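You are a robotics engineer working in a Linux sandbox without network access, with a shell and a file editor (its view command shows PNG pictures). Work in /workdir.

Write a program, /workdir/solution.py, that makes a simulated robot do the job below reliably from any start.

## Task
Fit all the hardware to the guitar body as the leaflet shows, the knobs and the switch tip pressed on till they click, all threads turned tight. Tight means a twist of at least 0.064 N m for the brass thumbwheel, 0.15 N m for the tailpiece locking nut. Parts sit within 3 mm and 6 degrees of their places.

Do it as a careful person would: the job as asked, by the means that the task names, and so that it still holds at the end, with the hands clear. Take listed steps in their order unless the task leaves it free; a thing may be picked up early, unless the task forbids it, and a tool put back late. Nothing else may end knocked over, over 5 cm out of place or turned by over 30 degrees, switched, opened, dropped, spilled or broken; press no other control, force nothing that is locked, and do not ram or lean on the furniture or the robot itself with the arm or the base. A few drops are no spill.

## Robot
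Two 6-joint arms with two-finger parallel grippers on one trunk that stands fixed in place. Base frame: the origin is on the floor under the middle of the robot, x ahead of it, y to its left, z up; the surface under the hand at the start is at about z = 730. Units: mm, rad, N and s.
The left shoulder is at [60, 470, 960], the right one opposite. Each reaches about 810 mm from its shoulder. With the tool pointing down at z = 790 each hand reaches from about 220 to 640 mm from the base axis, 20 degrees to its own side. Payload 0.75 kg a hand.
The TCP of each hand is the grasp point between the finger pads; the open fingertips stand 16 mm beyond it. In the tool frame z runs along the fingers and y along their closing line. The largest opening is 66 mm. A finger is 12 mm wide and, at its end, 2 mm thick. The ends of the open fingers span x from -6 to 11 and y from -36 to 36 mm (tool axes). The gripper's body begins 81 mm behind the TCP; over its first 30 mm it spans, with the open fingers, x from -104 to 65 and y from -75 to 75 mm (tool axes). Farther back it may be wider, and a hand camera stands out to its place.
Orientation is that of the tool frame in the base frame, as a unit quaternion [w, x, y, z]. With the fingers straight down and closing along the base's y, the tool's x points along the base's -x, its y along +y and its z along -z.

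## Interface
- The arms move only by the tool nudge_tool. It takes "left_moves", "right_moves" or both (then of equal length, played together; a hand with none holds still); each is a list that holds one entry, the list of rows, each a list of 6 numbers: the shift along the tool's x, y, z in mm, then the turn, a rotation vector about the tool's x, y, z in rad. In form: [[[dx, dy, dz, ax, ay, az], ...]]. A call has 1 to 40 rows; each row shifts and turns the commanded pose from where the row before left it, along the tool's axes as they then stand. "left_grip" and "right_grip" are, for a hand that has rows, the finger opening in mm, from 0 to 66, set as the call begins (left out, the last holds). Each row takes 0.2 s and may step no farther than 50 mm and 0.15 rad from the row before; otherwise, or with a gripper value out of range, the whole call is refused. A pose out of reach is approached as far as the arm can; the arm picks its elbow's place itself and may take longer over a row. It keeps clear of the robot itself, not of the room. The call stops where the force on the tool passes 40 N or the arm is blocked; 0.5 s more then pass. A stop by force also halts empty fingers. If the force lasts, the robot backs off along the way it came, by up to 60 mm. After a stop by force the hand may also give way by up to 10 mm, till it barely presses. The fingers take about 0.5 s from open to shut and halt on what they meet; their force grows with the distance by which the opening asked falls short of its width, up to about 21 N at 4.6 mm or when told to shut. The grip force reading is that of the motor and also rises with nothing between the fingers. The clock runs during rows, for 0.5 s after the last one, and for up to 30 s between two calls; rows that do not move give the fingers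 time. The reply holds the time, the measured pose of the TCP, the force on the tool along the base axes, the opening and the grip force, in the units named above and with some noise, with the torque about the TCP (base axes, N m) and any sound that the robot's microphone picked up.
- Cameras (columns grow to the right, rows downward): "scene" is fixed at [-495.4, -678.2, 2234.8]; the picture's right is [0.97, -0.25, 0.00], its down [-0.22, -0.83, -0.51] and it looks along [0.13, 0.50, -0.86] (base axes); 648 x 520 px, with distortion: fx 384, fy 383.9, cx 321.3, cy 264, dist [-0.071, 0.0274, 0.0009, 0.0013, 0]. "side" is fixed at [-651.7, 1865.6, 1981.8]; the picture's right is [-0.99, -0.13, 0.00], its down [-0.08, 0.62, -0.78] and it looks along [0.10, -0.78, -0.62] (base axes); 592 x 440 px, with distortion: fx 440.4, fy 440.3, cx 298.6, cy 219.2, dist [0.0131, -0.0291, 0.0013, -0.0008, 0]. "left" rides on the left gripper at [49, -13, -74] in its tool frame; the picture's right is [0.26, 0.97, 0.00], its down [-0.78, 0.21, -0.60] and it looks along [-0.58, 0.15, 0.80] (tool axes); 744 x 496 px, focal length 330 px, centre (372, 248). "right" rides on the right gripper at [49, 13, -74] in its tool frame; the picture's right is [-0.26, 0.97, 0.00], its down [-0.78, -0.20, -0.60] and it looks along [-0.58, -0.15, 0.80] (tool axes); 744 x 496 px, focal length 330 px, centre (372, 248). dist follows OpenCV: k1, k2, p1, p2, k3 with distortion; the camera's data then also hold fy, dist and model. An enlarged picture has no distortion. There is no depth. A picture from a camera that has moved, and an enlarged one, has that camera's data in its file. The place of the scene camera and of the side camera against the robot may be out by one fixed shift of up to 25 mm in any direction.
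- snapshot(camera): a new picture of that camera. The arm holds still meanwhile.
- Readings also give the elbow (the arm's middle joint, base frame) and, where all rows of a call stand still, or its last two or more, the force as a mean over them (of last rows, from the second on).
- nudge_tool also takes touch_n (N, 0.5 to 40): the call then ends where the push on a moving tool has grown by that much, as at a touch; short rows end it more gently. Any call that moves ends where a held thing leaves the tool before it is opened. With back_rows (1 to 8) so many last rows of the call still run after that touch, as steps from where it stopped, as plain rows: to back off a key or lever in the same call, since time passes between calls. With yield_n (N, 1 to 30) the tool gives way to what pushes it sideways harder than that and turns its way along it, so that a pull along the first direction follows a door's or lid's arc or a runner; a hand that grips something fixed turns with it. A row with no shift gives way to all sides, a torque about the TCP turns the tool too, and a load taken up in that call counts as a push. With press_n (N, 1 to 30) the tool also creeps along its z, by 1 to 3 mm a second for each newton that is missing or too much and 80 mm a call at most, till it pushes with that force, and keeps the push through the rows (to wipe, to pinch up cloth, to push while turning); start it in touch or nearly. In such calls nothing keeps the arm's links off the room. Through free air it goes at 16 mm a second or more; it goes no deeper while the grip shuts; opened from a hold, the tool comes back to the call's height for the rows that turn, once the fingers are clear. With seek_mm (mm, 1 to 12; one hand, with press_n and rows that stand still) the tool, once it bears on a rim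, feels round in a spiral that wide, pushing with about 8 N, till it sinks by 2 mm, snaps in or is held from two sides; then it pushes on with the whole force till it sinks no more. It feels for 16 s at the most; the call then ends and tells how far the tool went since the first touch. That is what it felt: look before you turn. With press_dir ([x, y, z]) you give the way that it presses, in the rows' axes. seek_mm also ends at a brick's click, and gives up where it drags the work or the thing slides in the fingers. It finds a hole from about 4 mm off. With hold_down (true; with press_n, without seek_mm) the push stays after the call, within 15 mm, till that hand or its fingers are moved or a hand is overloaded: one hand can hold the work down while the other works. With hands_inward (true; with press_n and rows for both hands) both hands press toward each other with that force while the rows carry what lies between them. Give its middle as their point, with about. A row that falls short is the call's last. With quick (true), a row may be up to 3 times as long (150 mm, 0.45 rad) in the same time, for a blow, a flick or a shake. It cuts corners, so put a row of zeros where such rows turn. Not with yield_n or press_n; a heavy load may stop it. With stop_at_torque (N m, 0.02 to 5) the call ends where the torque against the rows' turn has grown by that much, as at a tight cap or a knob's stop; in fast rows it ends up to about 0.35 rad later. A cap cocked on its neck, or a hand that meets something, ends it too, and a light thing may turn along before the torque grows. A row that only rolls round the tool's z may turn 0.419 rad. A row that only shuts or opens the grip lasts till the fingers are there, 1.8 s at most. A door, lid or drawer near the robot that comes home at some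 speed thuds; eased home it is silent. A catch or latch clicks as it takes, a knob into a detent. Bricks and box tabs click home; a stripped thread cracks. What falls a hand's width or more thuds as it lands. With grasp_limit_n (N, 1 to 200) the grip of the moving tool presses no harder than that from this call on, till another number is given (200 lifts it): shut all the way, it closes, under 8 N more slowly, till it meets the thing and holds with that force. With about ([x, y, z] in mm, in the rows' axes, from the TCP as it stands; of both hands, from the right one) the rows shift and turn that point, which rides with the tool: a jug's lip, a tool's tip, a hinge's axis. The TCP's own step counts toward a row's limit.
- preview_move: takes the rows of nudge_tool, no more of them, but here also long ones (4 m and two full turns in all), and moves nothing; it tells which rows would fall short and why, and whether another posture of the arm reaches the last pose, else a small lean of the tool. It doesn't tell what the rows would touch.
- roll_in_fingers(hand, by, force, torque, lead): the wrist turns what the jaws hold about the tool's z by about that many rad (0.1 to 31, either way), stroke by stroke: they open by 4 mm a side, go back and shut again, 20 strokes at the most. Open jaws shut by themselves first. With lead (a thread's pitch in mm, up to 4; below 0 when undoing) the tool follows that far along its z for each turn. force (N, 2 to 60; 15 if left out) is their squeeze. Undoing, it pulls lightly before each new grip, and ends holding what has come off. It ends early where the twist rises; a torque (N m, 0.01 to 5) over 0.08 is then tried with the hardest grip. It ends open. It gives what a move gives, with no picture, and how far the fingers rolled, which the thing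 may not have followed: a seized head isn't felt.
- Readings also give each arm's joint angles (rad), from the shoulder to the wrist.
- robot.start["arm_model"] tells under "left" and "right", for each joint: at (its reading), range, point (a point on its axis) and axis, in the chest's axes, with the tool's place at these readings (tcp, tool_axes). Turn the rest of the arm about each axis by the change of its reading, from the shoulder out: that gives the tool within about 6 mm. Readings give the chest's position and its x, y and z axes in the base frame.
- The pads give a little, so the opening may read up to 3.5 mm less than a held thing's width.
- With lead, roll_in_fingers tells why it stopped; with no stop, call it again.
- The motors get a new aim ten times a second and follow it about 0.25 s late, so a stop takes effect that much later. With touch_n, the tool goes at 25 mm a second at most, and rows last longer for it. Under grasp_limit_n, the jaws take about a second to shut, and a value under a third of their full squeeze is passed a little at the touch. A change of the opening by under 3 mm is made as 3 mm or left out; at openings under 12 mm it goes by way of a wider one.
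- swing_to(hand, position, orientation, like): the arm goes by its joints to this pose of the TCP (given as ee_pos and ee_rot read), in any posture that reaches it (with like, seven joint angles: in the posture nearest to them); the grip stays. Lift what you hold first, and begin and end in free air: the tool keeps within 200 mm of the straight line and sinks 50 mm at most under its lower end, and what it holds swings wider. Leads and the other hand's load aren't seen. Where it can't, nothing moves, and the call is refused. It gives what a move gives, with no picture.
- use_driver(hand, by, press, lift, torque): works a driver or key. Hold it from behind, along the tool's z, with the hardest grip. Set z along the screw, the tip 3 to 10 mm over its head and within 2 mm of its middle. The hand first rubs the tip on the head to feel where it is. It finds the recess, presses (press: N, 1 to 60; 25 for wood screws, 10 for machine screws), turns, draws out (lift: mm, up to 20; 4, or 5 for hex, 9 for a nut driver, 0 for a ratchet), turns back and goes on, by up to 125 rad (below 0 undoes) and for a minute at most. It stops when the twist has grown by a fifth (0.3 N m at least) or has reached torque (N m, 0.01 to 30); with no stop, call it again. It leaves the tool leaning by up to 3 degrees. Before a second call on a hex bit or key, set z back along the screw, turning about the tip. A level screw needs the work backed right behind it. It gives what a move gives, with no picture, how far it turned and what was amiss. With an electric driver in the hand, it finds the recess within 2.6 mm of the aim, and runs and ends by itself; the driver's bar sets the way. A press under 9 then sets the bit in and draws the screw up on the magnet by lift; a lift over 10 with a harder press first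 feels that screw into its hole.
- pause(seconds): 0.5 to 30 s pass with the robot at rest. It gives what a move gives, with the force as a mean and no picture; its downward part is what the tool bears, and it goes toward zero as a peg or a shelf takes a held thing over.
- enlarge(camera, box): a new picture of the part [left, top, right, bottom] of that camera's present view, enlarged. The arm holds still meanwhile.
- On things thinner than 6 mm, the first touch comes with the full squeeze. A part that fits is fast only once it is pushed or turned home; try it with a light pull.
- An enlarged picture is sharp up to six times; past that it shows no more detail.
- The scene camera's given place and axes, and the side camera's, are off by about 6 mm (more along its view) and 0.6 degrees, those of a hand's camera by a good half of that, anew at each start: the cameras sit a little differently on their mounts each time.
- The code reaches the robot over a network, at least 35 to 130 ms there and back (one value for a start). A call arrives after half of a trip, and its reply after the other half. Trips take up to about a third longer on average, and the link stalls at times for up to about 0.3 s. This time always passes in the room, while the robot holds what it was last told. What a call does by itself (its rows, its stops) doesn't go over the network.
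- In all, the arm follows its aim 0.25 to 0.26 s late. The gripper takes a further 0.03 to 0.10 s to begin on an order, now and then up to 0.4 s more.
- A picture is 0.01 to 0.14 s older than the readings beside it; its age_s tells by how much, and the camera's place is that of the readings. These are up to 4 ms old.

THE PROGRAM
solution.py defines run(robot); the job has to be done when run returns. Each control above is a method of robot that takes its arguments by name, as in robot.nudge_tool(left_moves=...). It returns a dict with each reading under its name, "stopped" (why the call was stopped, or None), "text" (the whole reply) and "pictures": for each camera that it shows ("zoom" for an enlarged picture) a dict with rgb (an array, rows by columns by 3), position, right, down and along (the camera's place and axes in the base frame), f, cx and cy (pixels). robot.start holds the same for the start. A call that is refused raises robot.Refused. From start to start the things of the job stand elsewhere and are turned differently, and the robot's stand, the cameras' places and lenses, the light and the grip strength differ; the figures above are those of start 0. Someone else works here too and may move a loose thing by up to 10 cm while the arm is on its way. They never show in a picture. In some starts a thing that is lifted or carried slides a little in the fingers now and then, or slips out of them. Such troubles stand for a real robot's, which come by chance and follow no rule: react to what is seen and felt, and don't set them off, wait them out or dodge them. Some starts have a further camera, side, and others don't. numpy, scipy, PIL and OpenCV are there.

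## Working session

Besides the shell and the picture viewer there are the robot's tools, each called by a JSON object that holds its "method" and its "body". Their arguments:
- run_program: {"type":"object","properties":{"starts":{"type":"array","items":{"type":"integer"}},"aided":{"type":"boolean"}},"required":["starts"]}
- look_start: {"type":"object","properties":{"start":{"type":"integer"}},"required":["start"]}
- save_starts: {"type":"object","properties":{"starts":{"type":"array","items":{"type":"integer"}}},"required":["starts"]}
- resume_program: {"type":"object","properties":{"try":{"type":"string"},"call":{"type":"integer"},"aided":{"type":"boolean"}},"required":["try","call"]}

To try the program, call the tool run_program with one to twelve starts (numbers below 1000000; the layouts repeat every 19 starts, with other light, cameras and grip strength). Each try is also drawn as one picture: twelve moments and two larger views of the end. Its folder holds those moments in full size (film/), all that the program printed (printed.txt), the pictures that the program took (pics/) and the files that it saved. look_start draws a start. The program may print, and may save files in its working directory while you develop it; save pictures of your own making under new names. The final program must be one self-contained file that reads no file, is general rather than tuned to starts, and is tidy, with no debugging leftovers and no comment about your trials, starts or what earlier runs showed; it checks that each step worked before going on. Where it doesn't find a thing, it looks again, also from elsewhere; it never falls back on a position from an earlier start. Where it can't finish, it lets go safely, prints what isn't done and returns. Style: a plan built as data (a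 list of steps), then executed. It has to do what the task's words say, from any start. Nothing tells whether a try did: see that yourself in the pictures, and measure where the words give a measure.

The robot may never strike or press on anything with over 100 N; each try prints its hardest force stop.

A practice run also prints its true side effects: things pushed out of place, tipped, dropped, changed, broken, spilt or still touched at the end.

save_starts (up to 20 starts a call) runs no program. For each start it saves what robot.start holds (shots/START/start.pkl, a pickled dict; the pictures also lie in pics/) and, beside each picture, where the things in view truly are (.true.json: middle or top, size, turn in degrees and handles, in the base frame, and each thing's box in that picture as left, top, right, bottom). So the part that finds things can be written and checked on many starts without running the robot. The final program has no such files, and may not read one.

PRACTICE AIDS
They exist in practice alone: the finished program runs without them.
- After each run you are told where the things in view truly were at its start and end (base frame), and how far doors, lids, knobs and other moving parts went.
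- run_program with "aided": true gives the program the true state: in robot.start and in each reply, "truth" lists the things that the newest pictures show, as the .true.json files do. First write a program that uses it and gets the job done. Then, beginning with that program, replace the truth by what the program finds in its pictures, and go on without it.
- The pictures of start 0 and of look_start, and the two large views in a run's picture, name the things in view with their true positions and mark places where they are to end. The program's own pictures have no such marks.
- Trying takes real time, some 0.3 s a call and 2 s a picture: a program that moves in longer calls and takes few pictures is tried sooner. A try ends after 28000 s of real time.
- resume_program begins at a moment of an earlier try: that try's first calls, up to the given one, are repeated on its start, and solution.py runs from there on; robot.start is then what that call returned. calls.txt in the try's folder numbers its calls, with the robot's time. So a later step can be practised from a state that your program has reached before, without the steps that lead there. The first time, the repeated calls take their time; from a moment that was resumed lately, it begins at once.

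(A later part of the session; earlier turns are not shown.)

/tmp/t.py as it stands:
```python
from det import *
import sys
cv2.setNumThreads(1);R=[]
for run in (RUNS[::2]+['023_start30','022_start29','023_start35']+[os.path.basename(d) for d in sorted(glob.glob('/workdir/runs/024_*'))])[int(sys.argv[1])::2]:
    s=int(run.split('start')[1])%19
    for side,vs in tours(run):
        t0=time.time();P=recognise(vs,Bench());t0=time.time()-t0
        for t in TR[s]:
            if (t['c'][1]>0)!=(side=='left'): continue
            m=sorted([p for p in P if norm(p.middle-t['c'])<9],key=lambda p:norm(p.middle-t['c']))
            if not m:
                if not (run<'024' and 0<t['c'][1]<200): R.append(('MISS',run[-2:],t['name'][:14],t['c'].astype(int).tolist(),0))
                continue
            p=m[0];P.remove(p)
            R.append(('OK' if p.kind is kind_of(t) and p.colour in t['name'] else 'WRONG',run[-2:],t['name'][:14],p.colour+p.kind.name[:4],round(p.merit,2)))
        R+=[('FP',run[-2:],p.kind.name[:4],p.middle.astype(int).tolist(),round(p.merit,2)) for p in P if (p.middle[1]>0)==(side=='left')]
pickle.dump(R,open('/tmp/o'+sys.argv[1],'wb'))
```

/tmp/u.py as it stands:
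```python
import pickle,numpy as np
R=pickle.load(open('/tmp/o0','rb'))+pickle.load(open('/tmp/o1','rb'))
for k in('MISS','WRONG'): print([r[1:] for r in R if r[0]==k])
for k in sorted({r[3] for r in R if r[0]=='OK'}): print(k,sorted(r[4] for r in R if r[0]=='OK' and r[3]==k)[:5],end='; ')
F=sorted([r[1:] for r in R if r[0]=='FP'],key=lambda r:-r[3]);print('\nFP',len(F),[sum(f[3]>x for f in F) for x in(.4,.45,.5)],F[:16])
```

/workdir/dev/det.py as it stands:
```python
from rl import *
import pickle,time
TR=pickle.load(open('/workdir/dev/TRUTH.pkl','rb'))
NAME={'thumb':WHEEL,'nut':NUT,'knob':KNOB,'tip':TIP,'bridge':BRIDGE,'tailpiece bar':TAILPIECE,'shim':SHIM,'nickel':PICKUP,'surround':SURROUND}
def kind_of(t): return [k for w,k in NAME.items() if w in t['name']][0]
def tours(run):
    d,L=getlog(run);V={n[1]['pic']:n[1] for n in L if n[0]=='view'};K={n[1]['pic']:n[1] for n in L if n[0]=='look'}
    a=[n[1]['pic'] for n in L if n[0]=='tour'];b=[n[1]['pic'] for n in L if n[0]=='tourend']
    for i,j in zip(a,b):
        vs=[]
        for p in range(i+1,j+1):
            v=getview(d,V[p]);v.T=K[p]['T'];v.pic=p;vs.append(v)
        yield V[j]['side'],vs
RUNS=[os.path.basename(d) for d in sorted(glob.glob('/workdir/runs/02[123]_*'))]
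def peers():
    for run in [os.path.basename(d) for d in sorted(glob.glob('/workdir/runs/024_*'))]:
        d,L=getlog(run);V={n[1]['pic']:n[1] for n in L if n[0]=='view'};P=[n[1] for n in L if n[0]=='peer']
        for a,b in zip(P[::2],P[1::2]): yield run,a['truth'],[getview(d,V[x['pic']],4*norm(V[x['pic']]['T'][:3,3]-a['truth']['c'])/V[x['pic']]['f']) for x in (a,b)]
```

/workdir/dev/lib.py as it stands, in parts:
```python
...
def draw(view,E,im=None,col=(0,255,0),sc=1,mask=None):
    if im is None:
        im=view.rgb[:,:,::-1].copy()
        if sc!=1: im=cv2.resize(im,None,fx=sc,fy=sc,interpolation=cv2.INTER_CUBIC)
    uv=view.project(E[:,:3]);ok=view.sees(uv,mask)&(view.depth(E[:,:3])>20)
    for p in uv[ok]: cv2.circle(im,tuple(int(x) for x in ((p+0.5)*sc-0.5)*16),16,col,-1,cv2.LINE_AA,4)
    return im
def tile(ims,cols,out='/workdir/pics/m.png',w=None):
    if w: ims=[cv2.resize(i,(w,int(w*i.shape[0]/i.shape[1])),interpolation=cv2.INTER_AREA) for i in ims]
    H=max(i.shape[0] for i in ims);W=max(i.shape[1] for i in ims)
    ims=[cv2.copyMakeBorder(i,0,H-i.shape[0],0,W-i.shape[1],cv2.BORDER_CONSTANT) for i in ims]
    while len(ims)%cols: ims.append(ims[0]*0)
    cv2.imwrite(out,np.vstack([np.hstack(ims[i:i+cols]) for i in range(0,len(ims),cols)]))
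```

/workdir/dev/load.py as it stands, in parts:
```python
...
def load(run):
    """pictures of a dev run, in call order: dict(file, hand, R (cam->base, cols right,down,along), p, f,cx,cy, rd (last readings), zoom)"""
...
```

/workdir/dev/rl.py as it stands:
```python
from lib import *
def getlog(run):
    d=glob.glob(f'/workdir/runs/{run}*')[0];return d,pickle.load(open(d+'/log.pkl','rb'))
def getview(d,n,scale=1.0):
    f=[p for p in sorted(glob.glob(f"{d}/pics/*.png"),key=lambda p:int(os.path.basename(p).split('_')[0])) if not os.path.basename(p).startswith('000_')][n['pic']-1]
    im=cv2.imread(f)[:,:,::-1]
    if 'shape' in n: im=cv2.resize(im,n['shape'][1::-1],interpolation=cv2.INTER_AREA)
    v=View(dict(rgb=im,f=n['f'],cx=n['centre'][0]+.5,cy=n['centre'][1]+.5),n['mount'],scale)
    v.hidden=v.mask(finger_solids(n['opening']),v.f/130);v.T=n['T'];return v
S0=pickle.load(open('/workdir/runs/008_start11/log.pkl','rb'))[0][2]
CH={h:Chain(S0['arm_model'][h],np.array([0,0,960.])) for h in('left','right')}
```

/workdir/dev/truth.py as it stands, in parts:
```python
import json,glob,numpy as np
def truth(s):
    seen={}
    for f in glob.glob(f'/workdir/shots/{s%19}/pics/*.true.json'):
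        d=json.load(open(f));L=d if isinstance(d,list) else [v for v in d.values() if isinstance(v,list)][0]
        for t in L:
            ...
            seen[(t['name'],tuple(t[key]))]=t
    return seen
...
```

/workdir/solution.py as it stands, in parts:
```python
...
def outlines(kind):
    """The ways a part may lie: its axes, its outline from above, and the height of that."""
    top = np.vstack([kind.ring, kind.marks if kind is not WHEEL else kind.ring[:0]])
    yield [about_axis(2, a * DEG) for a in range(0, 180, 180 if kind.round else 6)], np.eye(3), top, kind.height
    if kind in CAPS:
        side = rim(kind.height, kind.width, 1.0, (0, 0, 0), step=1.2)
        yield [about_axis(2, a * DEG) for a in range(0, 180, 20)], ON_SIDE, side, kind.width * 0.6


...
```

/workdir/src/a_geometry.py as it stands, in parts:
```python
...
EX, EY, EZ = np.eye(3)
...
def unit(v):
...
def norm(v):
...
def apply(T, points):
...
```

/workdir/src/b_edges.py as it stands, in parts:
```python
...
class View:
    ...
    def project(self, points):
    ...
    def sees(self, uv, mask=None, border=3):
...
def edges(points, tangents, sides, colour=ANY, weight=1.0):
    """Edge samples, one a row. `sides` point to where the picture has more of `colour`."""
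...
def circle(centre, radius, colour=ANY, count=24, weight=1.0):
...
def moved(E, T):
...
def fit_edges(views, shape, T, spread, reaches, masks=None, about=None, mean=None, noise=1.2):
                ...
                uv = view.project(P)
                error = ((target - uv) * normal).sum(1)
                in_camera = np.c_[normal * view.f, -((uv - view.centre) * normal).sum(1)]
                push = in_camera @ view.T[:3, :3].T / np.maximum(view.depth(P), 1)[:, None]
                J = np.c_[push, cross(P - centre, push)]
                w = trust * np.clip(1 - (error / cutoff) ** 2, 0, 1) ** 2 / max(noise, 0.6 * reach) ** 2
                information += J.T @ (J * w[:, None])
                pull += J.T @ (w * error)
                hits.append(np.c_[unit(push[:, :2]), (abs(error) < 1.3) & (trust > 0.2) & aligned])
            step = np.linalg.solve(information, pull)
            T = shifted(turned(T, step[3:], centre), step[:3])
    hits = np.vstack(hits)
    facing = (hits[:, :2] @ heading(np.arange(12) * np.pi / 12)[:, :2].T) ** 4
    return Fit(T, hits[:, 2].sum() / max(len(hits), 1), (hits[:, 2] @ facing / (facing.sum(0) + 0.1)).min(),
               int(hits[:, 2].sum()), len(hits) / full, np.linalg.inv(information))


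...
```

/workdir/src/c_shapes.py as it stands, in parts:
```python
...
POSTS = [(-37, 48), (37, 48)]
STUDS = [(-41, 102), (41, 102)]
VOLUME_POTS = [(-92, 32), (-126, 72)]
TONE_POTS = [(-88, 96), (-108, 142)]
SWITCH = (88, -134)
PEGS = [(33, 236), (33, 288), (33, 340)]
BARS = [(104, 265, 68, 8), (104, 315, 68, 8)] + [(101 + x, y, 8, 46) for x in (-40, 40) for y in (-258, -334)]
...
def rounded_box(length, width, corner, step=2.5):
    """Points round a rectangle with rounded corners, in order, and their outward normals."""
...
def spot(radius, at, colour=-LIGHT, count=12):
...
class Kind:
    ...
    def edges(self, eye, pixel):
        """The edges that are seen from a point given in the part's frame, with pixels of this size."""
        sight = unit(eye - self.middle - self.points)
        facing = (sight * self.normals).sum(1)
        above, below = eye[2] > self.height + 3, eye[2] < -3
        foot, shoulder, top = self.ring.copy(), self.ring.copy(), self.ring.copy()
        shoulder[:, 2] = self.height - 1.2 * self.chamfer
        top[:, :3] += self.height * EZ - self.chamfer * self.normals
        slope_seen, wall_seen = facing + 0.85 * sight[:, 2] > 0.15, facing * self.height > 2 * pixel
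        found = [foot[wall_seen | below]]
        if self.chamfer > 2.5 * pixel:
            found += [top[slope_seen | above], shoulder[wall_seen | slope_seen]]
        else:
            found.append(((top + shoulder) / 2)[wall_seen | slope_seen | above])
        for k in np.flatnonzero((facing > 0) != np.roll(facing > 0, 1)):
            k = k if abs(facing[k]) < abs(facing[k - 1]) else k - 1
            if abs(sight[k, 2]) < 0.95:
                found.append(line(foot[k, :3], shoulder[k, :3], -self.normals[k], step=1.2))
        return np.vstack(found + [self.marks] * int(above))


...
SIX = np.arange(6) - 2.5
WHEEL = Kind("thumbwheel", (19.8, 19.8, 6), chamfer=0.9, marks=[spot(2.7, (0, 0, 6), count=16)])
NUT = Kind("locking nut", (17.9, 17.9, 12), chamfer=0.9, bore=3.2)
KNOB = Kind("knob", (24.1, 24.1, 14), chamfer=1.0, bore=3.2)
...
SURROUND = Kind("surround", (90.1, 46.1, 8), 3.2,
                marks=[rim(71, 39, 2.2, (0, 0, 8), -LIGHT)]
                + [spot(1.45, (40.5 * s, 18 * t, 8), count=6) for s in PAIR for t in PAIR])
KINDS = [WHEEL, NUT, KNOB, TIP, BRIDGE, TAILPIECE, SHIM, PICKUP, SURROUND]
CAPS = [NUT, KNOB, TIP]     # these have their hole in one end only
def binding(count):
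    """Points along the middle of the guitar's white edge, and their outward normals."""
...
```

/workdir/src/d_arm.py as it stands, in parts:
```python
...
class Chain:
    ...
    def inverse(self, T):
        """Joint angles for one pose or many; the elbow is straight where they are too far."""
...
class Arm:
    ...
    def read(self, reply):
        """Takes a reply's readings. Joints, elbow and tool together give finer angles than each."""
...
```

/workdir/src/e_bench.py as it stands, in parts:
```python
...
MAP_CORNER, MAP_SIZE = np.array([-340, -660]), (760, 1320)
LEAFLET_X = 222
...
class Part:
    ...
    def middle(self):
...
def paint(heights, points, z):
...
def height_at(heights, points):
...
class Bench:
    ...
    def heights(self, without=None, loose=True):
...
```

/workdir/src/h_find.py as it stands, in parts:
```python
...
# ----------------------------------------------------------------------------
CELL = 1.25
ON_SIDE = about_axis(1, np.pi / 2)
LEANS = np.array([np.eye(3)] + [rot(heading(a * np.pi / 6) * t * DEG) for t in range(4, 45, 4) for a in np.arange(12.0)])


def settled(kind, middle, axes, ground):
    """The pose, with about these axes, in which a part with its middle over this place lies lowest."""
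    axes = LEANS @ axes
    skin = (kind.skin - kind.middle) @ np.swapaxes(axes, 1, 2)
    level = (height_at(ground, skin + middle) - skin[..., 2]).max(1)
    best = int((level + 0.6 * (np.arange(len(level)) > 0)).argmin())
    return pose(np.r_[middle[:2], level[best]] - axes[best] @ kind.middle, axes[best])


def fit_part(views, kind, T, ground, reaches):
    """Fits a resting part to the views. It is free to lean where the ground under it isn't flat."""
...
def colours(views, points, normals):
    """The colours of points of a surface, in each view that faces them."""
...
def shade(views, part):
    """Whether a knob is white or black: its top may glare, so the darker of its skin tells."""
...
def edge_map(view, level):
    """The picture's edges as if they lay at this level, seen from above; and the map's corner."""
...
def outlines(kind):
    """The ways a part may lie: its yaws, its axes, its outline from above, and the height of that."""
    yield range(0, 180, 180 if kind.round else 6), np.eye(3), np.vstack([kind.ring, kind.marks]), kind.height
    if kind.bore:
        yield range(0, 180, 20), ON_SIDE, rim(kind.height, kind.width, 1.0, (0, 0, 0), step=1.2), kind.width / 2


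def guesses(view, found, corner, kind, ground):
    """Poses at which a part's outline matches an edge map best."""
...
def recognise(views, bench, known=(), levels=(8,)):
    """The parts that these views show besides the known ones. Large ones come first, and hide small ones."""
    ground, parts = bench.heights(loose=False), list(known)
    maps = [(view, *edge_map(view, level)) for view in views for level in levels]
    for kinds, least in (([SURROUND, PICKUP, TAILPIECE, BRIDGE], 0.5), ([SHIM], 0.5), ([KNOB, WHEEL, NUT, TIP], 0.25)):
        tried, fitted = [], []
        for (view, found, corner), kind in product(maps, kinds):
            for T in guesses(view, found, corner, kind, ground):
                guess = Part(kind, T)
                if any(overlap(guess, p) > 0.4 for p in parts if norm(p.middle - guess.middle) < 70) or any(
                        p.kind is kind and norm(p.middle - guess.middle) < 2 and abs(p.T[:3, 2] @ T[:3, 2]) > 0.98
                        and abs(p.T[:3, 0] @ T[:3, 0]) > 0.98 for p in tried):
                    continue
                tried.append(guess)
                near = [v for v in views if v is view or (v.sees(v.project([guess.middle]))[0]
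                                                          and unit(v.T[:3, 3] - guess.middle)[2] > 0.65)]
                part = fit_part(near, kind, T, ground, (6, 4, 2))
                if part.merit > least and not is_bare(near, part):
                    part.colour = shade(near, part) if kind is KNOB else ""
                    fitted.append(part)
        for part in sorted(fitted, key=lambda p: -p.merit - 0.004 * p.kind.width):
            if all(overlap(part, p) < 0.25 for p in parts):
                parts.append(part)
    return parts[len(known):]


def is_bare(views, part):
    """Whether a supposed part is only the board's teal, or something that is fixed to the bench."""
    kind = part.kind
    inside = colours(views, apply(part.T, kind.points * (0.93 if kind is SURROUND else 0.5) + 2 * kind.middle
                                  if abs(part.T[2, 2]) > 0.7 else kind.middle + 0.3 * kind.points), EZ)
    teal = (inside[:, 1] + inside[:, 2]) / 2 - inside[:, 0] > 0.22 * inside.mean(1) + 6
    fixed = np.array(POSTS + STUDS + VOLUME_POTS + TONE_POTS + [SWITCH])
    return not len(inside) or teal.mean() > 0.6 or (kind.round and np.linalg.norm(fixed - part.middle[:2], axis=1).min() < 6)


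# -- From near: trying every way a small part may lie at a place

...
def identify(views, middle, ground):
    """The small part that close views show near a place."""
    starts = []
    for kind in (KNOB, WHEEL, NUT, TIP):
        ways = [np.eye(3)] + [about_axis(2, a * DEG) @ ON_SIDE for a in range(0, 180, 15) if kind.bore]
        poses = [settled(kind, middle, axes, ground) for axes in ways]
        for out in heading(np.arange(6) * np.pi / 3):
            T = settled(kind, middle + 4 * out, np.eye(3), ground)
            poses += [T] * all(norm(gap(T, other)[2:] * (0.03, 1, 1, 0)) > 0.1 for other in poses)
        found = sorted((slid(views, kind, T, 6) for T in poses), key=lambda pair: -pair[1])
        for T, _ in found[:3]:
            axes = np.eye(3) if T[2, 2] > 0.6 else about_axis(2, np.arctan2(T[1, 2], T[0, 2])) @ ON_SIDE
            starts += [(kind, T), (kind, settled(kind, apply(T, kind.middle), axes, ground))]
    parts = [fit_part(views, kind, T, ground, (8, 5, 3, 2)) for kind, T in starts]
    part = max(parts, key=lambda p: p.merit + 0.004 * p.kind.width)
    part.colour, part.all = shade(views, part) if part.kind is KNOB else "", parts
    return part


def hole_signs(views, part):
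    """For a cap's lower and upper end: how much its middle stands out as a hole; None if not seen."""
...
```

View /workdir/start0/pics/000_scene.png

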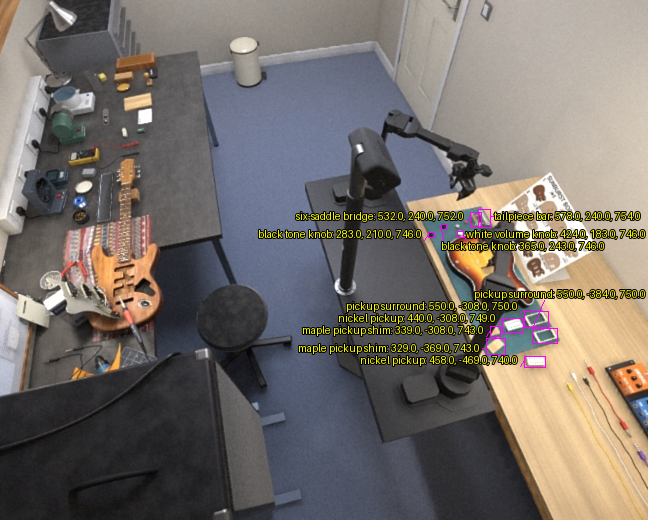

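```bash
cd /workdir/dev; cat > /tmp/a.py <<'E'
from det import *
from c4 import C
E
PYTHONPATH=$PYTHONPATH:. python3 - <<'E'
from det import *
import re
print(open('c4.py').read()[:600])
for s in range(19):
    print(s,' '.join(f"{kind_of(t).name.split()[-1][:4]}{t['name'][0] if 'knob' in t['name'] else ''}({t['c'][0]:.0f},{t['c'][1]:.0f},{t['c'][2]:.0f}"+(f" y{t['yaw']:.0f}" if (not kind_of(t).round or t['tilt']>60) else '')+(f" t{t['tilt']:.0f}" if t['tilt']>1 else '')+')' for t in sorted(TR[s],key=lambda t:KINDS.index(kind_of(t)))))
E
```

```text
from gm2 import *
from truth import truth
C={0:(449,-50),2:(499,0),3:(549,0),8:(549,0),9:(549,0),5:(499,-50),7:(449,100),13:(499,100),16:(499,50),17:(549,100),1:(449,50),4:(449,50),10:(449,50),14:(449,50),18:(449,50),6:(449,0),11:(449,0),12:(449,0),15:(449,0)}
if __name__=='__main__':
  ims=[]
  for s in range(19):
    c=json.load(open(f'/workdir/shots/{s}/pics/000_scene.json'));im=cv2.imread(f'/workdir/shots/{s}/pics/000_scene.png')
    R=np.array([c['right'],c['down'],c['along']]);Km=np.array([[c['f'],0,c['cx']],[0,c.get('fy',c['f']),c['cy']],[0,0,1]])
    X,Y=np.meshgrid(np.arange(-250,480,
0 thum(33,340,10) thum(33,288,10) nut(-19,328,6) nut(-19,276,6) knobw(-134,377,4 t37) knobw(-25,233,7) knobb(-84,293,7) knobb(-166,260,7) tip(-44,366,5 y-90 t90) brid(83,290,13 y0) tail(129,290,15 y0) shim(-110,-258,4 y-90) shim(-120,-319,4 y-70) pick(-9,-258,10 y-90) pick(9,-419,1 y-104) surr(101,-258,11 y-90) surr(101,-334,11 y-90)
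1 thum(33,340,10) thum(33,288,10) nut(-19,369,6) nut(-19,276,6) knobw(-67,351,7) knobw(-158,252,7) knobb(-180,180,3 t27) knobb(42,388,-2) tip(-142,360,5 y-57 t90) brid(83,290,13 y0) tail(129,290,15 y0) shim(-110,-258,4 y-90) shim(-156,-338,4 y-62) pick(2,-276,10 y95) pick(-11,-360,10 y-170) surr(101,-258,11 y-90) surr(101,-334,11 y-90)
2 thum(33,340,10) thum(33,288,10) nut(-19,328,6) nut(-19,276,6) knobw(-81,381,3 t26) knobw(-62,330,7) knobb(-126,250,7) knobb(-74,230,7) brid(83,290,13 y0) tail(129,290,15 y0) shim(-110,-258,4 y-90) shim(-178,-371,1 y0 t20) pick(-9,-258,10 y-90) pick(9,-362,10 y-147) surr(101,-258,11 y-90) surr(101,-334,11 y-90)
3 thum(33,340,10) thum(33,288,10) nut(-19,328,6) nut(-19,276,6) knobw(-180,193,3 t28) knobw(-129,255,7) knobb(-77,234,7) knobb(-62,388,-2) tip(61,397,-4 y149 t90) brid(83,290,13 y0) tail(129,290,15 y0) shim(-130,-261,4 y122) shim(-121,-351,4 y-32) pick(-9,-258,10 y-90) pick(-9,-334,10 y-90) surr(101,-258,11 y-90) surr(101,-334,11 y-90)
4 thum(33,340,10) thum(33,288,10) nut(-5,313,6) nut(-19,276,6) knobw(-83,368,7) knobw(-73,316,7) knobb(-185,377,-2) knobb(-182,252,-2) tip(-166,322,5 y121 t90) brid(83,290,13 y0) tail(129,290,15 y0) shim(-148,-234,4 y-90) shim(-141,-347,4 y113) pick(-9,-258,10 y-90) pick(-5,-358,10 y150) surr(101,-258,11 y-90) surr(101,-334,11 y-90)
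5 thum(33,340,10) thum(33,288,10) nut(-15,385,0 y-1 t90) nut(-19,276,6) knobw(-168,360,7) knobw(-96,336,7) knobb(-85,386,-2) knobb(-165,268,7) tip(-43,389,-4 y176 t90) brid(83,290,13 y0) tail(129,290,15 y0) shim(-110,-258,4 y-90) shim(-160,-364,4 y78) pick(-9,-258,10 y-90) pick(129,-403,1 y-93) surr(101,-258,11 y-90) surr(101,-334,11 y-90)
6 thum(33,340,10) thum(33,288,10) nut(-6,332,6) nut(-19,276,6) knobw(-147,340,7) knobw(-180,215,3 t27) knobb(31,387,-2) knobb(-76,388,-2) knobb(31,388,-2) tip(-186,157,-2 y-152 t180) brid(83,290,13 y0) tail(129,290,15 y0) shim(-91,-273,4 y16) shim(-98,-361,4 y-126) pick(4,-260,10 y-63) pick(2,-388,6 y88 t16) surr(101,-258,11 y-90) surr(101,-334,11 y-90)
7 thum(33,340,10) thum(33,288,10) nut(-9,386,0 y2 t90) nut(-19,305,6) knobw(-78,236,7) knobw(-164,299,7) knobb(-179,54,3 t31) knobb(-132,229,7) tip(-123,328,5 y-23 t90) brid(83,290,13 y0) tail(129,290,15 y0) shim(2,-240,4 y79) shim(-110,-288,4 y170) pick(11,-402,1 y-82) pick(-9,-334,10 y-90) surr(101,-258,11 y-90) surr(101,-334,11 y-90)
8 thum(33,340,10) thum(33,288,10) nut(-19,328,6) nut(-19,276,6) knobw(-129,337,7) knobw(3,390,-2) knobb(-167,384,-2) knobb(-184,287,-2) tip(-26,242,5 y-153 t90) brid(83,290,13 y0) tail(129,290,15 y0) shim(-110,-258,4 y-90) shim(-163,-360,4 y-157) pick(-9,-258,10 y-90) pick(-9,-334,10 y-90) surr(101,-258,11 y-90) surr(101,-334,11 y-90)
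9 thum(33,340,10) thum(33,288,10) nut(-10,361,6) nut(-19,276,6) knobw(-125,390,-2) knobw(-188,372,-2) knobb(-187,176,-2) knobb(-187,73,-2) tip(-98,233,5 y45 t90) brid(83,290,13 y0) tail(129,290,15 y0) shim(-136,-264,4 y-5) shim(-140,-362,4 y-180) pick(-9,-258,10 y-90) pick(-9,-334,10 y-90) surr(101,-258,11 y-90) surr(101,-334,11 y-90)
10 thum(33,340,10) thum(33,288,10) nut(-23,379,1 t37) nut(-19,276,6) knobw(-104,385,-2) knobw(-184,117,-2) knobb(-169,245,7) knobb(-182,389,-2) tip(-53,273,5 y-112 t90) brid(83,290,13 y0) tail(129,290,15 y0) shim(-110,-258,4 y-90) shim(-142,-365,4 y167) pick(-9,-258,10 y-90) pick(-4,-404,1 y110) surr(101,-258,11 y-90) surr(101,-334,11 y-90)
11 thum(33,340,10) thum(33,288,10) nut(-10,349,6) nut(-19,276,6) knobw(-99,232,7) knobw(-134,342,7) knobb(-180,97,3 t27) knobb(-43,235,7) brid(83,290,13 y0) tail(129,290,15 y0) shim(-78,-271,4 y-177) shim(-121,-366,4 y129) pick(-9,-258,10 y-90) pick(5,-358,10 y-76) surr(101,-258,11 y-90) surr(101,-334,11 y-90)
12 thum(33,340,10) thum(33,288,10) nut(-15,352,6) nut(-17,306,6) knobw(-47,256,7) knobw(-180,247,3 t28) knobb(-167,320,7) knobb(-115,239,7) brid(83,290,13 y0) tail(129,290,15 y0) shim(-122,-267,4 y-127) shim(-153,-384,1 y-69 t12) pick(-9,-258,10 y-90) pick(-14,-373,9 y-112 t18) surr(101,-258,11 y-90) surr(101,-334,11 y-90)
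13 thum(33,340,10) thum(33,288,10) nut(-19,328,6) nut(-19,364,6) knobw(-123,257,7) knobw(-188,294,-2) knobb(-187,189,-2) knobb(-128,335,7) tip(-71,301,5 y-115 t90) brid(83,290,13 y0) tail(129,290,15 y0) shim(-110,-258,4 y-90) shim(-158,-341,4 y149) pick(-9,-258,10 y-90) pick(-12,-377,8 y83 t20) surr(101,-258,11 y-90) surr(101,-334,11 y-90)
14 thum(33,340,10) thum(33,288,10) nut(-32,298,6) nut(6,387,0 y6 t90) knobw(-88,232,7) knobw(-61,357,7) knobb(-144,270,7) knobb(-36,255,7) tip(-91,283,5 y-149 t90) brid(83,290,13 y0) tail(129,290,15 y0) shim(-110,-258,4 y-90) shim(-136,-364,4 y31) pick(-9,-258,10 y-90) pick(-9,-334,10 y-90) surr(101,-258,11 y-90) surr(101,-334,11 y-90)
15 thum(33,340,10) thum(33,288,10) nut(-19,328,6) nut(-19,276,6) knobw(-105,315,7) knobw(-56,390,-2) knobb(-49,230,7) knobb(-111,390,-2) tip(-100,263,5 y84 t90) brid(83,290,13 y0) tail(129,290,15 y0) shim(-96,-241,4 y75) shim(-102,-378,3 y-158 t11) pick(-9,-258,10 y-90) pick(-9,-334,10 y-90) surr(101,-258,11 y-90) surr(101,-334,11 y-90)
16 thum(33,340,10) thum(33,288,10) nut(-19,328,6) nut(0,274,6) knobw(-63,385,-2) knobw(-177,253,3 t35) knobb(-164,339,7) knobb(-70,260,7) tip(38,389,-4 y-106 t90) brid(83,290,13 y0) tail(129,290,15 y0) shim(-146,-248,4 y-172) shim(-137,-335,4 y-107) pick(-9,-258,10 y-90) pick(-9,-334,10 y-90) surr(101,-258,11 y-90) surr(101,-334,11 y-90)
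17 thum(33,340,10) thum(33,288,10) nut(-19,328,6) nut(-3,267,6) knobw(-73,265,7) knobw(-184,230,-2) knobb(-126,251,7) knobb(-179,322,3 t30) brid(83,290,13 y0) tail(129,290,15 y0) shim(-110,-258,4 y-90) shim(-157,-385,1 y-52 t10) pick(-9,-258,10 y-90) pick(13,-404,1 y66) surr(101,-258,11 y-90) surr(101,-334,11 y-90)
18 thum(33,340,10) thum(33,288,10) nut(-19,328,6) nut(22,389,0 y-176 t90) knobw(-178,387,-2) knobw(-185,170,-2) knobb(-187,305,-2) knobb(-47,388,-2) tip(-96,353,5 y-154 t90) brid(83,290,13 y0) tail(129,290,15 y0) shim(-155,-264,4 y-114) shim(-148,-386,1 y157 t10) pick(-9,-258,10 y-90) pick(-8,-391,6 y100 t12) surr(101,-258,11 y-90) surr(101,-334,11 y-90)
```

```bash
cd /workdir/dev; PYTHONPATH=$PYTHONPATH:. python3 - <<'E'
from det import *
for run,c in (('023_start35',(-63,385)),('022_start25',(31,388)),('024_start44',(31,388)),('023_start30',(-134,342))):
    run=[r for r in RUNS+['024_start44'] if r.endswith(run[3:])][0]
    for side,vs in tours(run):
        if side!='left': continue
        g=Bench().heights(loose=False)
        T=settled(KNOB,np.r_[c,0.],np.eye(3),g);m=apply(T,KNOB.middle)
        near=[v for v in vs if v.sees(v.project([m]))[0] and unit(v.T[:3,3]-m)[2]>0.65]
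        p=fit_part(near,KNOB,T,g,(6,4,2));ins=colours(near,apply(p.T,KNOB.points*.5+2*KNOB.middle),EZ)
        print(run,len(near),round(p.merit,2),p.middle,is_bare(near,p),np.median(ins,0))
        P=recognise(vs,Bench());print([(q.kind.name,q.middle.round(),round(q.merit,2)) for q in P if norm(q.middle-m)<60])
E
```

```text
023_start35 3 0.77 [-63.14 384.78  -2.02] False [238.65 238.56 235.97]
[]
022_start25 4 0.81 [ 31.27 387.33  -0.89] False [68.76 67.52 68.73]
[('thumbwheel', array([ 33., 340.,  10.]), np.float64(0.84)), ('knob', array([ 31., 387.,  -1.]), np.float64(0.79))]
024_start44 2 0.87 [ 31.53 387.06  -1.43] False [57.49 57.23 59.8 ]
[('thumbwheel', array([ 33., 340.,   9.]), np.float64(1.0)), ('knob', array([ 31., 387.,  -1.]), np.float64(0.9)), ('switch tip', array([ 51., 378.,  -2.]), np.float64(0.36))]
023_start30 2 0.21 [-134.61  342.31    7.01] False [238.75 247.65 249.84]
[('locking nut', array([-132.,  339.,    7.]), np.float64(0.32))]
```

```bash
cd /workdir/dev; PYTHONPATH=$PYTHONPATH:. python3 - <<'E'
from det import *
ims=[]
for run,c in (('023_start35',(-63,385)),('023_start30',(-134,342))):
    run=[r for r in RUNS+['024_start44'] if r.endswith(run[3:])][0]
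    for side,vs in tours(run):
        if side!='left': continue
        g=Bench().heights(loose=False)
        T=settled(KNOB,np.r_[c,0.],np.eye(3),g);m=apply(T,KNOB.middle)
        near=[v for v in vs if v.sees(v.project([m]))[0] and unit(v.T[:3,3]-m)[2]>0.65]
        for v in near:
            found,corner=edge_map(v,8)
            G=[apply(t,KNOB.middle) for t in guesses(v,found,corner,KNOB,g)]
            p=fit_part([v],KNOB,T,g,(6,4,2))
            print(run,v.pic,len(G),[x.round() for x in G if norm(x-m)<20],p.merit,v.T[:3,3])
            u=v.project([m])[0].astype(int);im=draw(v,moved(KNOB.edges(apply(inverse(T),v.T[:3,3]),.7),T),sc=3)
            im=cv2.copyMakeBorder(im,200,200,200,200,0);ims.append(im[u[1]*3:u[1]*3+400,u[0]*3:u[0]*3+400])
tile(ims,3)
E
```

```text
023_start35 6 35 [array([-63., 385.,  -2.]), array([-54., 383.,   3.])] 0.7864049743668827 [-14.75 380.6  219.07]
023_start35 7 41 [array([-63., 386.,  -2.]), array([-64., 388.,   3.])] 0.7764775470476097 [-106.29  381.04  220.97]
023_start35 8 39 [array([-63., 385.,  -2.])] 0.856715472971545 [104.71 379.95 220.73]
023_start30 7 46 [array([-134.,  342.,    7.]), array([-134.,  339.,   12.])] 0.9335904090639677 [ 46.34 289.89 229.38]
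023_start30 8 47 [array([-135.,  341.,    7.]), array([-137.,  339.,   12.]), array([-128.,  360.,   12.])] 0.5813857136263993 [-164.81  290.29  230.75]
```

View /workdir/pics/m.png

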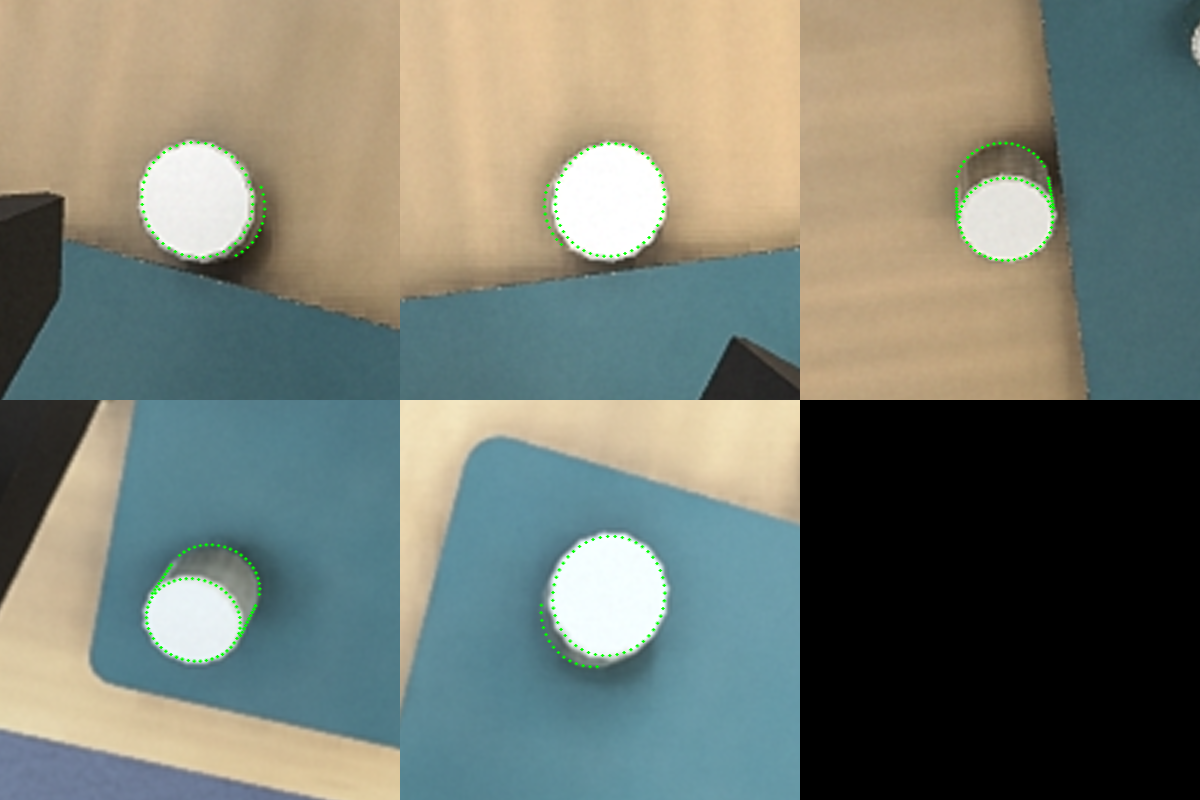

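```bash
cd /workdir/dev; PYTHONPATH=$PYTHONPATH:. python3 - <<'E'
from det import *
run=[r for r in RUNS if r.endswith('35')][0]
for side,vs in tours(run):
    if side!='left': continue
    P=recognise(vs,Bench());print([(q.kind.name,q.middle.round(),round(float(q.merit),2)) for q in P])
    g=Bench().heights(loose=False);m=np.array([-63,385,-2.])
    for v in vs[:3]+vs[3:]:
        found,corner=edge_map(v,8)
        for t in guesses(v,found,corner,KNOB,g):
            if norm(apply(t,KNOB.middle)-m)<5:
                near=[w for w in vs if w is v or w.sees(w.project([m]))[0] and unit(w.T[:3,3]-m)[2]>0.65]
                p=fit_part(near,KNOB,t,g,(6,4,2));print(v.pic,t[:3,2:].T,p.merit,p.middle,is_bare(near,p))
E
```

```text
[('tailpiece', array([129., 290.,  14.]), 0.92), ('bridge', array([ 83., 290.,  12.]), 0.65), ('knob', array([-177.,  254.,    5.]), 0.96), ('knob', array([-70., 260.,   7.]), 0.86), ('thumbwheel', array([ 33., 340.,  10.]), 0.86), ('knob', array([-164.,  339.,    7.]), 0.82), ('locking nut', array([-19., 328.,   6.]), 0.81), ('thumbwheel', array([ 33., 287.,  10.]), 0.78), ('locking nut', array([ -0., 274.,   6.]), 0.65), ('switch tip', array([ 39., 389.,  -4.]), 0.68), ('locking nut', array([111., 271.,  13.]), 0.56), ('locking nut', array([111., 320.,  16.]), 0.52), ('switch tip', array([ 30., 245.,   9.]), 0.44), ('knob', array([114., 299.,  10.]), 0.35), ('locking nut', array([-206.,  309.,   -0.]), 0.34), ('switch tip', array([-204.,  324.,   -4.]), 0.36), ('locking nut', array([131., 496.,  -0.]), 0.28), ('switch tip', array([ 95., 301.,   4.]), 0.28)]
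6 [[  0.     0.     1.  ]
 [-62.74 384.58  -9.  ]] 0.2430035960215225 [-63.14 384.64  -1.78] False
7 [[  0.     0.     1.  ]
 [-63.15 385.63  -9.  ]] 0.21921368671990088 [-63.19 384.72  -1.86] False
8 [[  0.     0.     1.  ]
 [-62.85 384.79  -9.  ]] 0.40630274733712546 [-63.16 384.73  -1.86] False
```

```bash
cd /workdir; python3 - <<'E'
import re
p='src/c_shapes.py';s=open(p).read()
s=s.replace("""            found.append(((top + shoulder) / 2)[wall_seen | slope_seen | above])
""","""            inward = np.where(slope_seen, 0.5 * wall_seen, 1.0)[:, None]
            found.append((shoulder + inward * (top - shoulder))[wall_seen | slope_seen | above])
""")
open(p,'w').write(s)
p='src/b_edges.py';s=open(p).read()
s=s.replace("(abs(error) < 1.3) & (trust > 0.2) & aligned])","np.clip(2 - abs(error) / 0.9, 0, 1) * (trust > 0.2) * aligned])")
open(p,'w').write(s)
p='src/h_find.py';s=open(p).read()
s=s.replace("""    fixed = np.array(POSTS + STUDS + VOLUME_POTS + TONE_POTS + [SWITCH])
    return not len(inside) or teal.mean() > 0.6 or (kind.round and np.linalg.norm(fixed - part.middle[:2], axis=1).min() < 6)
""","""    return not len(inside) or teal.mean() > 0.6 or (kind.round and height_at(FIXTURES, part.middle) > 0)
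""")
s=s.replace('''def settled(''','''def fixtures():
    """Where things are that pass for small parts: pins, rests, and the edges of guitar and bench."""
    found = np.ones(MAP_SIZE, np.float32)
    paint(found, np.array([(-197, -485), (LEAFLET_X - 20, -485), (LEAFLET_X - 20, 480), (-197, 480)]), 0)
    for xy in POSTS + STUDS + VOLUME_POTS + TONE_POTS + [SWITCH]:
        paint(found, circle((*xy, 0), 7), 1)
    for x, y, length, width in BARS:
        paint(found, rounded_box(length + 16, width + 16, 1)[0] + (x, y, 0), 1)
    for point in binding(400)[0]:
        paint(found, circle(point, 4), 1)
    return found


FIXTURES = fixtures()


def settled(''',1)
s=s.replace("""                part = fit_part(near, kind, T, ground, (6, 4, 2))
""","""                part = fit_part(near, kind, T, ground, (6, 4, 2))
                if 0.15 < part.merit < 0.5 and len(near) > 1:
                    part.merit = max(part.merit, 0.75 * fit_part([view], kind, part.T, ground, (3, 2)).merit)
""")
s=s.replace("""    part.colour, part.all = shade(views, part) if part.kind is KNOB else "", parts
""","""    part.colour = shade(views, part) if part.kind is KNOB else ""
""")
open(p,'w').write(s)
import pickle
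T=pickle.load(open('dev/TRUTH.pkl','rb'))
T[6]=[t for t in T[6] if not('knob' in t['name'] and abs(t['c'][1]-387)<0.5 and t['c'][0]>0)]
print([t['c'] for t in T[6] if 'knob' in t['name']])
import numpy as np
tip=[t for t in T[0] if 'tip' in t['name']][0]
for s,c,y in ((2,(-129,384,-3.5),12),(11,(-91,385,-3.5),-54),(17,(-62,368,5.5),117)):
    T[s].append(dict(tip,c=np.array(c,float),yaw=y))
pickle.dump(T,open('dev/TRUTH.pkl','wb'))
E
cd dev; export PYTHONPATH=$PYTHONPATH:.; (time timeout 560 python3 /tmp/t.py 0 & timeout 560 python3 /tmp/t.py 1; wait); python3 /tmp/u.py
```

```text
[array([-147.,  340.,    7.]), array([-180.,  215.,    3.]), array([-76., 388.,  -2.]), array([ 31., 388.,  -2.])]
[]
[('21', 'brass thumbwhe', 'lock', np.float64(0.75)), ('21', 'switch tip', 'whiteknob', np.float64(0.36)), ('31', 'brass thumbwhe', 'lock', np.float64(0.56)), ('30', 'brass thumbwhe', 'lock', np.float64(0.75)), ('52', 'brass thumbwhe', 'lock', np.float64(0.83)), ('56', 'brass thumbwhe', 'lock', np.float64(0.57)), ('19', 'brass thumbwhe', 'lock', np.float64(0.81)), ('25', 'brass thumbwhe', 'lock', np.float64(0.71)), ('33', 'tailpiece lock', 'swit', np.float64(0.41)), ('44', 'brass thumbwhe', 'lock', np.float64(1.0)), ('48', 'brass thumbwhe', 'lock', np.float64(0.74)), ('48', 'brass thumbwhe', 'lock', np.float64(0.8))]
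blackknob [np.float64(0.57), np.float64(0.68), np.float64(0.69), np.float64(0.69), np.float64(0.7)]; brid [np.float64(0.65), np.float64(0.65), np.float64(0.67), np.float64(0.68), np.float64(0.71)]; lock [np.float64(0.47), np.float64(0.47), np.float64(0.47), np.float64(0.49), np.float64(0.52)]; pick [np.float64(0.63), np.float64(0.77), np.float64(0.8), np.float64(0.8), np.float64(0.81)]; shim [np.float64(0.73), np.float64(0.73), np.float64(0.73), np.float64(0.75), np.float64(0.76)]; surr [np.float64(0.82), np.float64(0.82), np.float64(0.83), np.float64(0.89), np.float64(0.89)]; swit [np.float64(0.45), np.float64(0.49), np.float64(0.5), np.float64(0.52), np.float64(0.58)]; tail [np.float64(0.87), np.float64(0.88), np.float64(0.9), np.float64(0.9), np.float64(0.91)]; thum [np.float64(0.73), np.float64(0.73), np.float64(0.75), np.float64(0.75), np.float64(0.77)]; whiteknob [np.float64(0.64), np.float64(0.7), np.float64(0.72), np.float64(0.72), np.float64(0.73)]; 
FP 189 [np.int64(18), np.int64(10), np.int64(4)] [('37', 'swit', [33, 235, 10], np.float64(0.75)), ('25', 'swit', [33, 236, 10], np.float64(0.65)), ('33', 'swit', [33, 235, 11], np.float64(0.56)), ('31', 'knob', [112, 283, 12], np.float64(0.51)), ('33', 'lock', [98, 277, 8], np.float64(0.5)), ('44', 'lock', [98, 302, 9], np.float64(0.5)), ('43', 'lock', [95, 278, 8], np.float64(0.48)), ('31', 'knob', [113, 251, 14], np.float64(0.47)), ('31', 'lock', [114, 302, 8], np.float64(0.46)), ('37', 'lock', [25, 376, -1], np.float64(0.46)), ('44', 'knob', [-191, 464, 2], np.float64(0.45)), ('t3', 'lock', [-19, -166, 50], np.float64(0.42)), ('27', 'swit', [-138, -390, -3], np.float64(0.42)), ('29', 'lock', [113, 251, 6], np.float64(0.42)), ('37', 'lock', [154, -269, 8], np.float64(0.42)), ('29', 'lock', [113, 251, 6], np.float64(0.42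))]
real	3m34.642s
user	3m32.793s
sys	0m0.215s
```

```bash
cd /workdir/dev; PYTHONPATH=$PYTHONPATH:. python3 - <<'E'
from det import *
R={}
g=Bench().heights(loose=False)
for run in RUNS:
    s=int(run.split('start')[1])%19
    for side,vs in tours(run):
        if side!='left': continue
        for t in TR[s]:
            k=kind_of(t)
            if not k.round or t['c'][1]<200: continue
            m=t['c'];near=[v for v in vs if v.sees(v.project([m]))[0] and unit(v.T[:3,3]-m)[2]>0.65]
            pts=m+k.points*0.6+k.middle if t['tilt']<45 else m+0.3*k.points
            c=colours(near,pts,EZ)
            if not len(c): continue
            c=np.median(c,0);R.setdefault(t['name'][:14]+('L' if t['tilt']>45 else ''),[]).append(((c[0]-c[2])/(c.mean()+20),(c[1]-c[2])/(c.mean()+20),c.mean()))
for k,v in R.items(): print(k,len(v),np.percentile(v,[0,10,50,90,100],axis=0).T.tolist().__repr__()[:0],*np.percentile(v,[0,10,50,90,100],axis=0).T)
E
```

```text
brass thumbwhe 38  [0.   0.16 0.39 0.81 0.92] [0.   0.15 0.39 0.6  0.61] [126.61 169.89 211.98 231.52 254.56]
tailpiece lock 34  [-0.05 -0.01  0.01  0.1   0.17] [-0.02 -0.    0.01  0.05  0.09] [170.02 217.   244.91 254.64 254.75]
white volume k 35  [-0.05 -0.    0.04  0.08  0.1 ] [-0.02 -0.    0.02  0.05  0.06] [205.96 211.64 237.77 254.39 254.82]
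black tone kno 32  [-0.1  -0.04  0.03  0.08  0.16] [-0.07 -0.03 -0.    0.03  0.06] [ 30.12  39.15  51.5  110.29 159.92]
switch tipL 17  [-0.    0.05  0.16  0.19  0.23] [0.02 0.05 0.11 0.13 0.14] [185.65 193.56 227.42 238.03 248.38]
tailpiece lockL 4  [0.   0.01 0.04 0.11 0.14] [0.01 0.01 0.03 0.05 0.05] [221.6  224.04 229.88 233.01 234.29]
```

```bash
cd /workdir; python3 - <<'E'
p='src/h_find.py';s=open(p).read()
a=s.index("def is_bare");b=s.index("# -- From near")
s=s[:a]+'''def is_false(views, part):
    """Whether a supposed part has the colour of something else, or is something fixed to the bench."""
    kind = part.kind
    inside = colours(views, apply(part.T, kind.points * (0.93 if kind is SURROUND else 0.55) + 2 * kind.middle
                                  if abs(part.T[2, 2]) > 0.7 else kind.middle + 0.3 * kind.points), EZ)
    if not len(inside):
        return True
    red, green, blue = inside.T / (inside.mean(1) + 20)
    teal, warm = np.mean((green + blue) / 2 - red > 0.23) > 0.6, np.median(red - blue) > 0.31
    return teal or (kind in CAPS and (warm or height_at(FIXTURES, part.middle) > 0))


def rank(part):
    """Of two readings of one thing, the one that explains more edges is the likelier."""
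    return part.merit + 0.004 * part.kind.width + 0.15 * (part.kind is WHEEL) * (part.merit > 0.55)


'''+s[b:]
s=s.replace("not is_bare(near","not is_false(near").replace("key=lambda p: -p.merit - 0.004 * p.kind.width","key=rank, reverse=True").replace("key=lambda p: p.merit + 0.004 * p.kind.width","key=rank")
s=s.replace("TONE_POTS + [SWITCH]:\n        paint(found","TONE_POTS + [SWITCH] + PEGS:\n        paint(found")
open(p,'w').write(s)
E
sed -i 's/round(p.merit,2)/round(float(p.merit),2)/g' /tmp/t.py
cd dev; export PYTHONPATH=$PYTHONPATH:.; (timeout 560 python3 /tmp/t.py 0 & timeout 560 python3 /tmp/t.py 1; wait); python3 /tmp/u.py
```

```text
[]
[('21', 'switch tip', 'whiteknob', 0.36), ('35', 'tailpiece lock', 'thum', 0.62), ('35', 'tailpiece lock', 'thum', 0.62), ('33', 'tailpiece lock', 'swit', 0.41)]
blackknob [0.57, 0.68, 0.69, 0.69, 0.7]; brid [0.65, 0.65, 0.67, 0.68, 0.71]; lock [0.47, 0.47, 0.47, 0.49, 0.52]; pick [0.63, 0.77, 0.8, 0.8, 0.81]; shim [0.73, 0.73, 0.73, 0.75, 0.76]; surr [0.82, 0.82, 0.83, 0.89, 0.89]; swit [0.45, 0.49, 0.5, 0.52, 0.58]; tail [0.87, 0.88, 0.9, 0.9, 0.91]; thum [0.52, 0.52, 0.55, 0.62, 0.62]; whiteknob [0.64, 0.7, 0.72, 0.72, 0.73]; 
FP 105 [10, 6, 1] [('31', 'knob', [112, 283, 12], 0.51), ('33', 'lock', [98, 277, 8], 0.5), ('44', 'lock', [98, 302, 9], 0.5), ('43', 'lock', [95, 278, 8], 0.48), ('31', 'knob', [113, 251, 14], 0.47), ('31', 'lock', [114, 302, 8], 0.46), ('29', 'lock', [113, 251, 6], 0.42), ('37', 'lock', [154, -269, 8], 0.42), ('29', 'lock', [113, 251, 6], 0.42), ('t3', 'swit', [40, 243, 9], 0.41), ('30', 'lock', [97, 302, 9], 0.4), ('25', 'knob', [111, 299, 12], 0.4), ('21', 'knob', [111, 298, 12], 0.37), ('30', 'lock', [48, -358, 8], 0.37), ('56', 'knob', [112, 279, 11], 0.37), ('19', 'knob', [111, 298, 10], 0.37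)]
```

```bash
cd /workdir; python3 - <<'E'
p='src/h_find.py';s=open(p).read()
s=s.replace("    if kind.bore:\n","    if kind in CAPS:\n").replace("range(0, 180, 15) if kind.bore]","range(0, 180, 15) if kind in CAPS]")
s=s.replace("""    return teal or (kind in CAPS""","""    if kind is WHEEL and (hole_signs(views, part)[1] or 0) < HOLE:
        return True
    return teal or (kind in CAPS""")
s=s.replace("CELL = 1.25\n","CELL = 1.25\nHOLE = 0.07     # contrast by which a hole shows\n")
s=s.replace(" * (part.merit > 0.55)","")
s=s.replace("""    part = max(parts, key=rank)""","""    part = max((p for p in parts if p.kind is not WHEEL or not is_false(views, p)), key=rank)""")
open(p,'w').write(s)
p='src/c_shapes.py';s=open(p).read()
s=s.replace("marks=[spot(2.7, (0, 0, 6), count=16)])","bore=2.7, marks=[spot(2.7, (0, 0, 6), count=16)])")
open(p,'w').write(s)
E
cd dev; export PYTHONPATH=$PYTHONPATH:.; (timeout 560 python3 /tmp/t.py 0 & timeout 560 python3 /tmp/t.py 1; wait); python3 /tmp/u.py
```

```text
[]
[('21', 'switch tip', 'whiteknob', 0.36), ('43', 'tailpiece lock', 'thum', 0.53), ('33', 'tailpiece lock', 'thum', 0.34)]
blackknob [0.57, 0.68, 0.69, 0.69, 0.7]; brid [0.65, 0.65, 0.67, 0.68, 0.71]; lock [0.47, 0.47, 0.47, 0.49, 0.52]; pick [0.63, 0.77, 0.8, 0.8, 0.81]; shim [0.73, 0.73, 0.73, 0.75, 0.76]; surr [0.82, 0.82, 0.83, 0.89, 0.89]; swit [0.45, 0.49, 0.5, 0.52, 0.58]; tail [0.87, 0.88, 0.9, 0.9, 0.91]; thum [0.52, 0.52, 0.55, 0.62, 0.62]; whiteknob [0.64, 0.7, 0.72, 0.72, 0.73]; 
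FP 105 [10, 6, 1] [('31', 'knob', [112, 283, 12], 0.51), ('33', 'lock', [98, 277, 8], 0.5), ('44', 'lock', [98, 302, 9], 0.5), ('43', 'lock', [95, 278, 8], 0.48), ('31', 'knob', [113, 251, 14], 0.47), ('31', 'lock', [114, 302, 8], 0.46), ('29', 'lock', [113, 251, 6], 0.42), ('37', 'lock', [154, -269, 8], 0.42), ('29', 'lock', [113, 251, 6], 0.42), ('t3', 'swit', [40, 243, 9], 0.41), ('30', 'lock', [97, 302, 9], 0.4), ('25', 'knob', [111, 299, 12], 0.4), ('21', 'knob', [111, 298, 12], 0.37), ('30', 'lock', [48, -358, 8], 0.37), ('56', 'knob', [112, 279, 11], 0.37), ('19', 'knob', [111, 298, 10], 0.37)]
```

```bash
cd /workdir; ls pics | head -50; ls runs/020*/ | head -30; ls runs/006*/pics | head -40
```

```text
a.png
b.png
m.png
mL0.png
mL1.png
mR0.png
mR1.png
runs/020_start1/:
calls.txt
film
film.png
hand008.jpg
hand010.jpg
log.pkl
look006.jpg
part007.jpg
pics
printed.txt
solution.py

runs/020_start20/:
calls.txt
film
film.png
hand008.jpg
hand010.jpg
hand015.jpg
hand017.jpg
hand027.jpg
hand029.jpg
hand034.jpg
hand036.jpg
hand041.jpg
hand043.jpg
left012.jpg
left019.jpg
left031.jpg
000_left.json
000_left.png
000_right.json
000_right.png
000_scene.json
000_scene.png
000_side.json
000_side.png
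003_left.json
003_left.png
004_zoom.json
004_zoom.png
005_zoom.json
005_zoom.png
006_zoom.json
006_zoom.png
007_zoom.json
007_zoom.png
010_left.json
010_left.png
011_zoom.json
011_zoom.png
012_zoom.json
012_zoom.png
013_zoom.json
013_zoom.png
014_zoom.json
014_zoom.png
016_left.json
016_left.png
017_zoom.json
017_zoom.png
018_zoom.json
018_zoom.png
019_zoom.json
019_zoom.png
020_zoom.json
020_zoom.png
022_left.json
022_left.png
```

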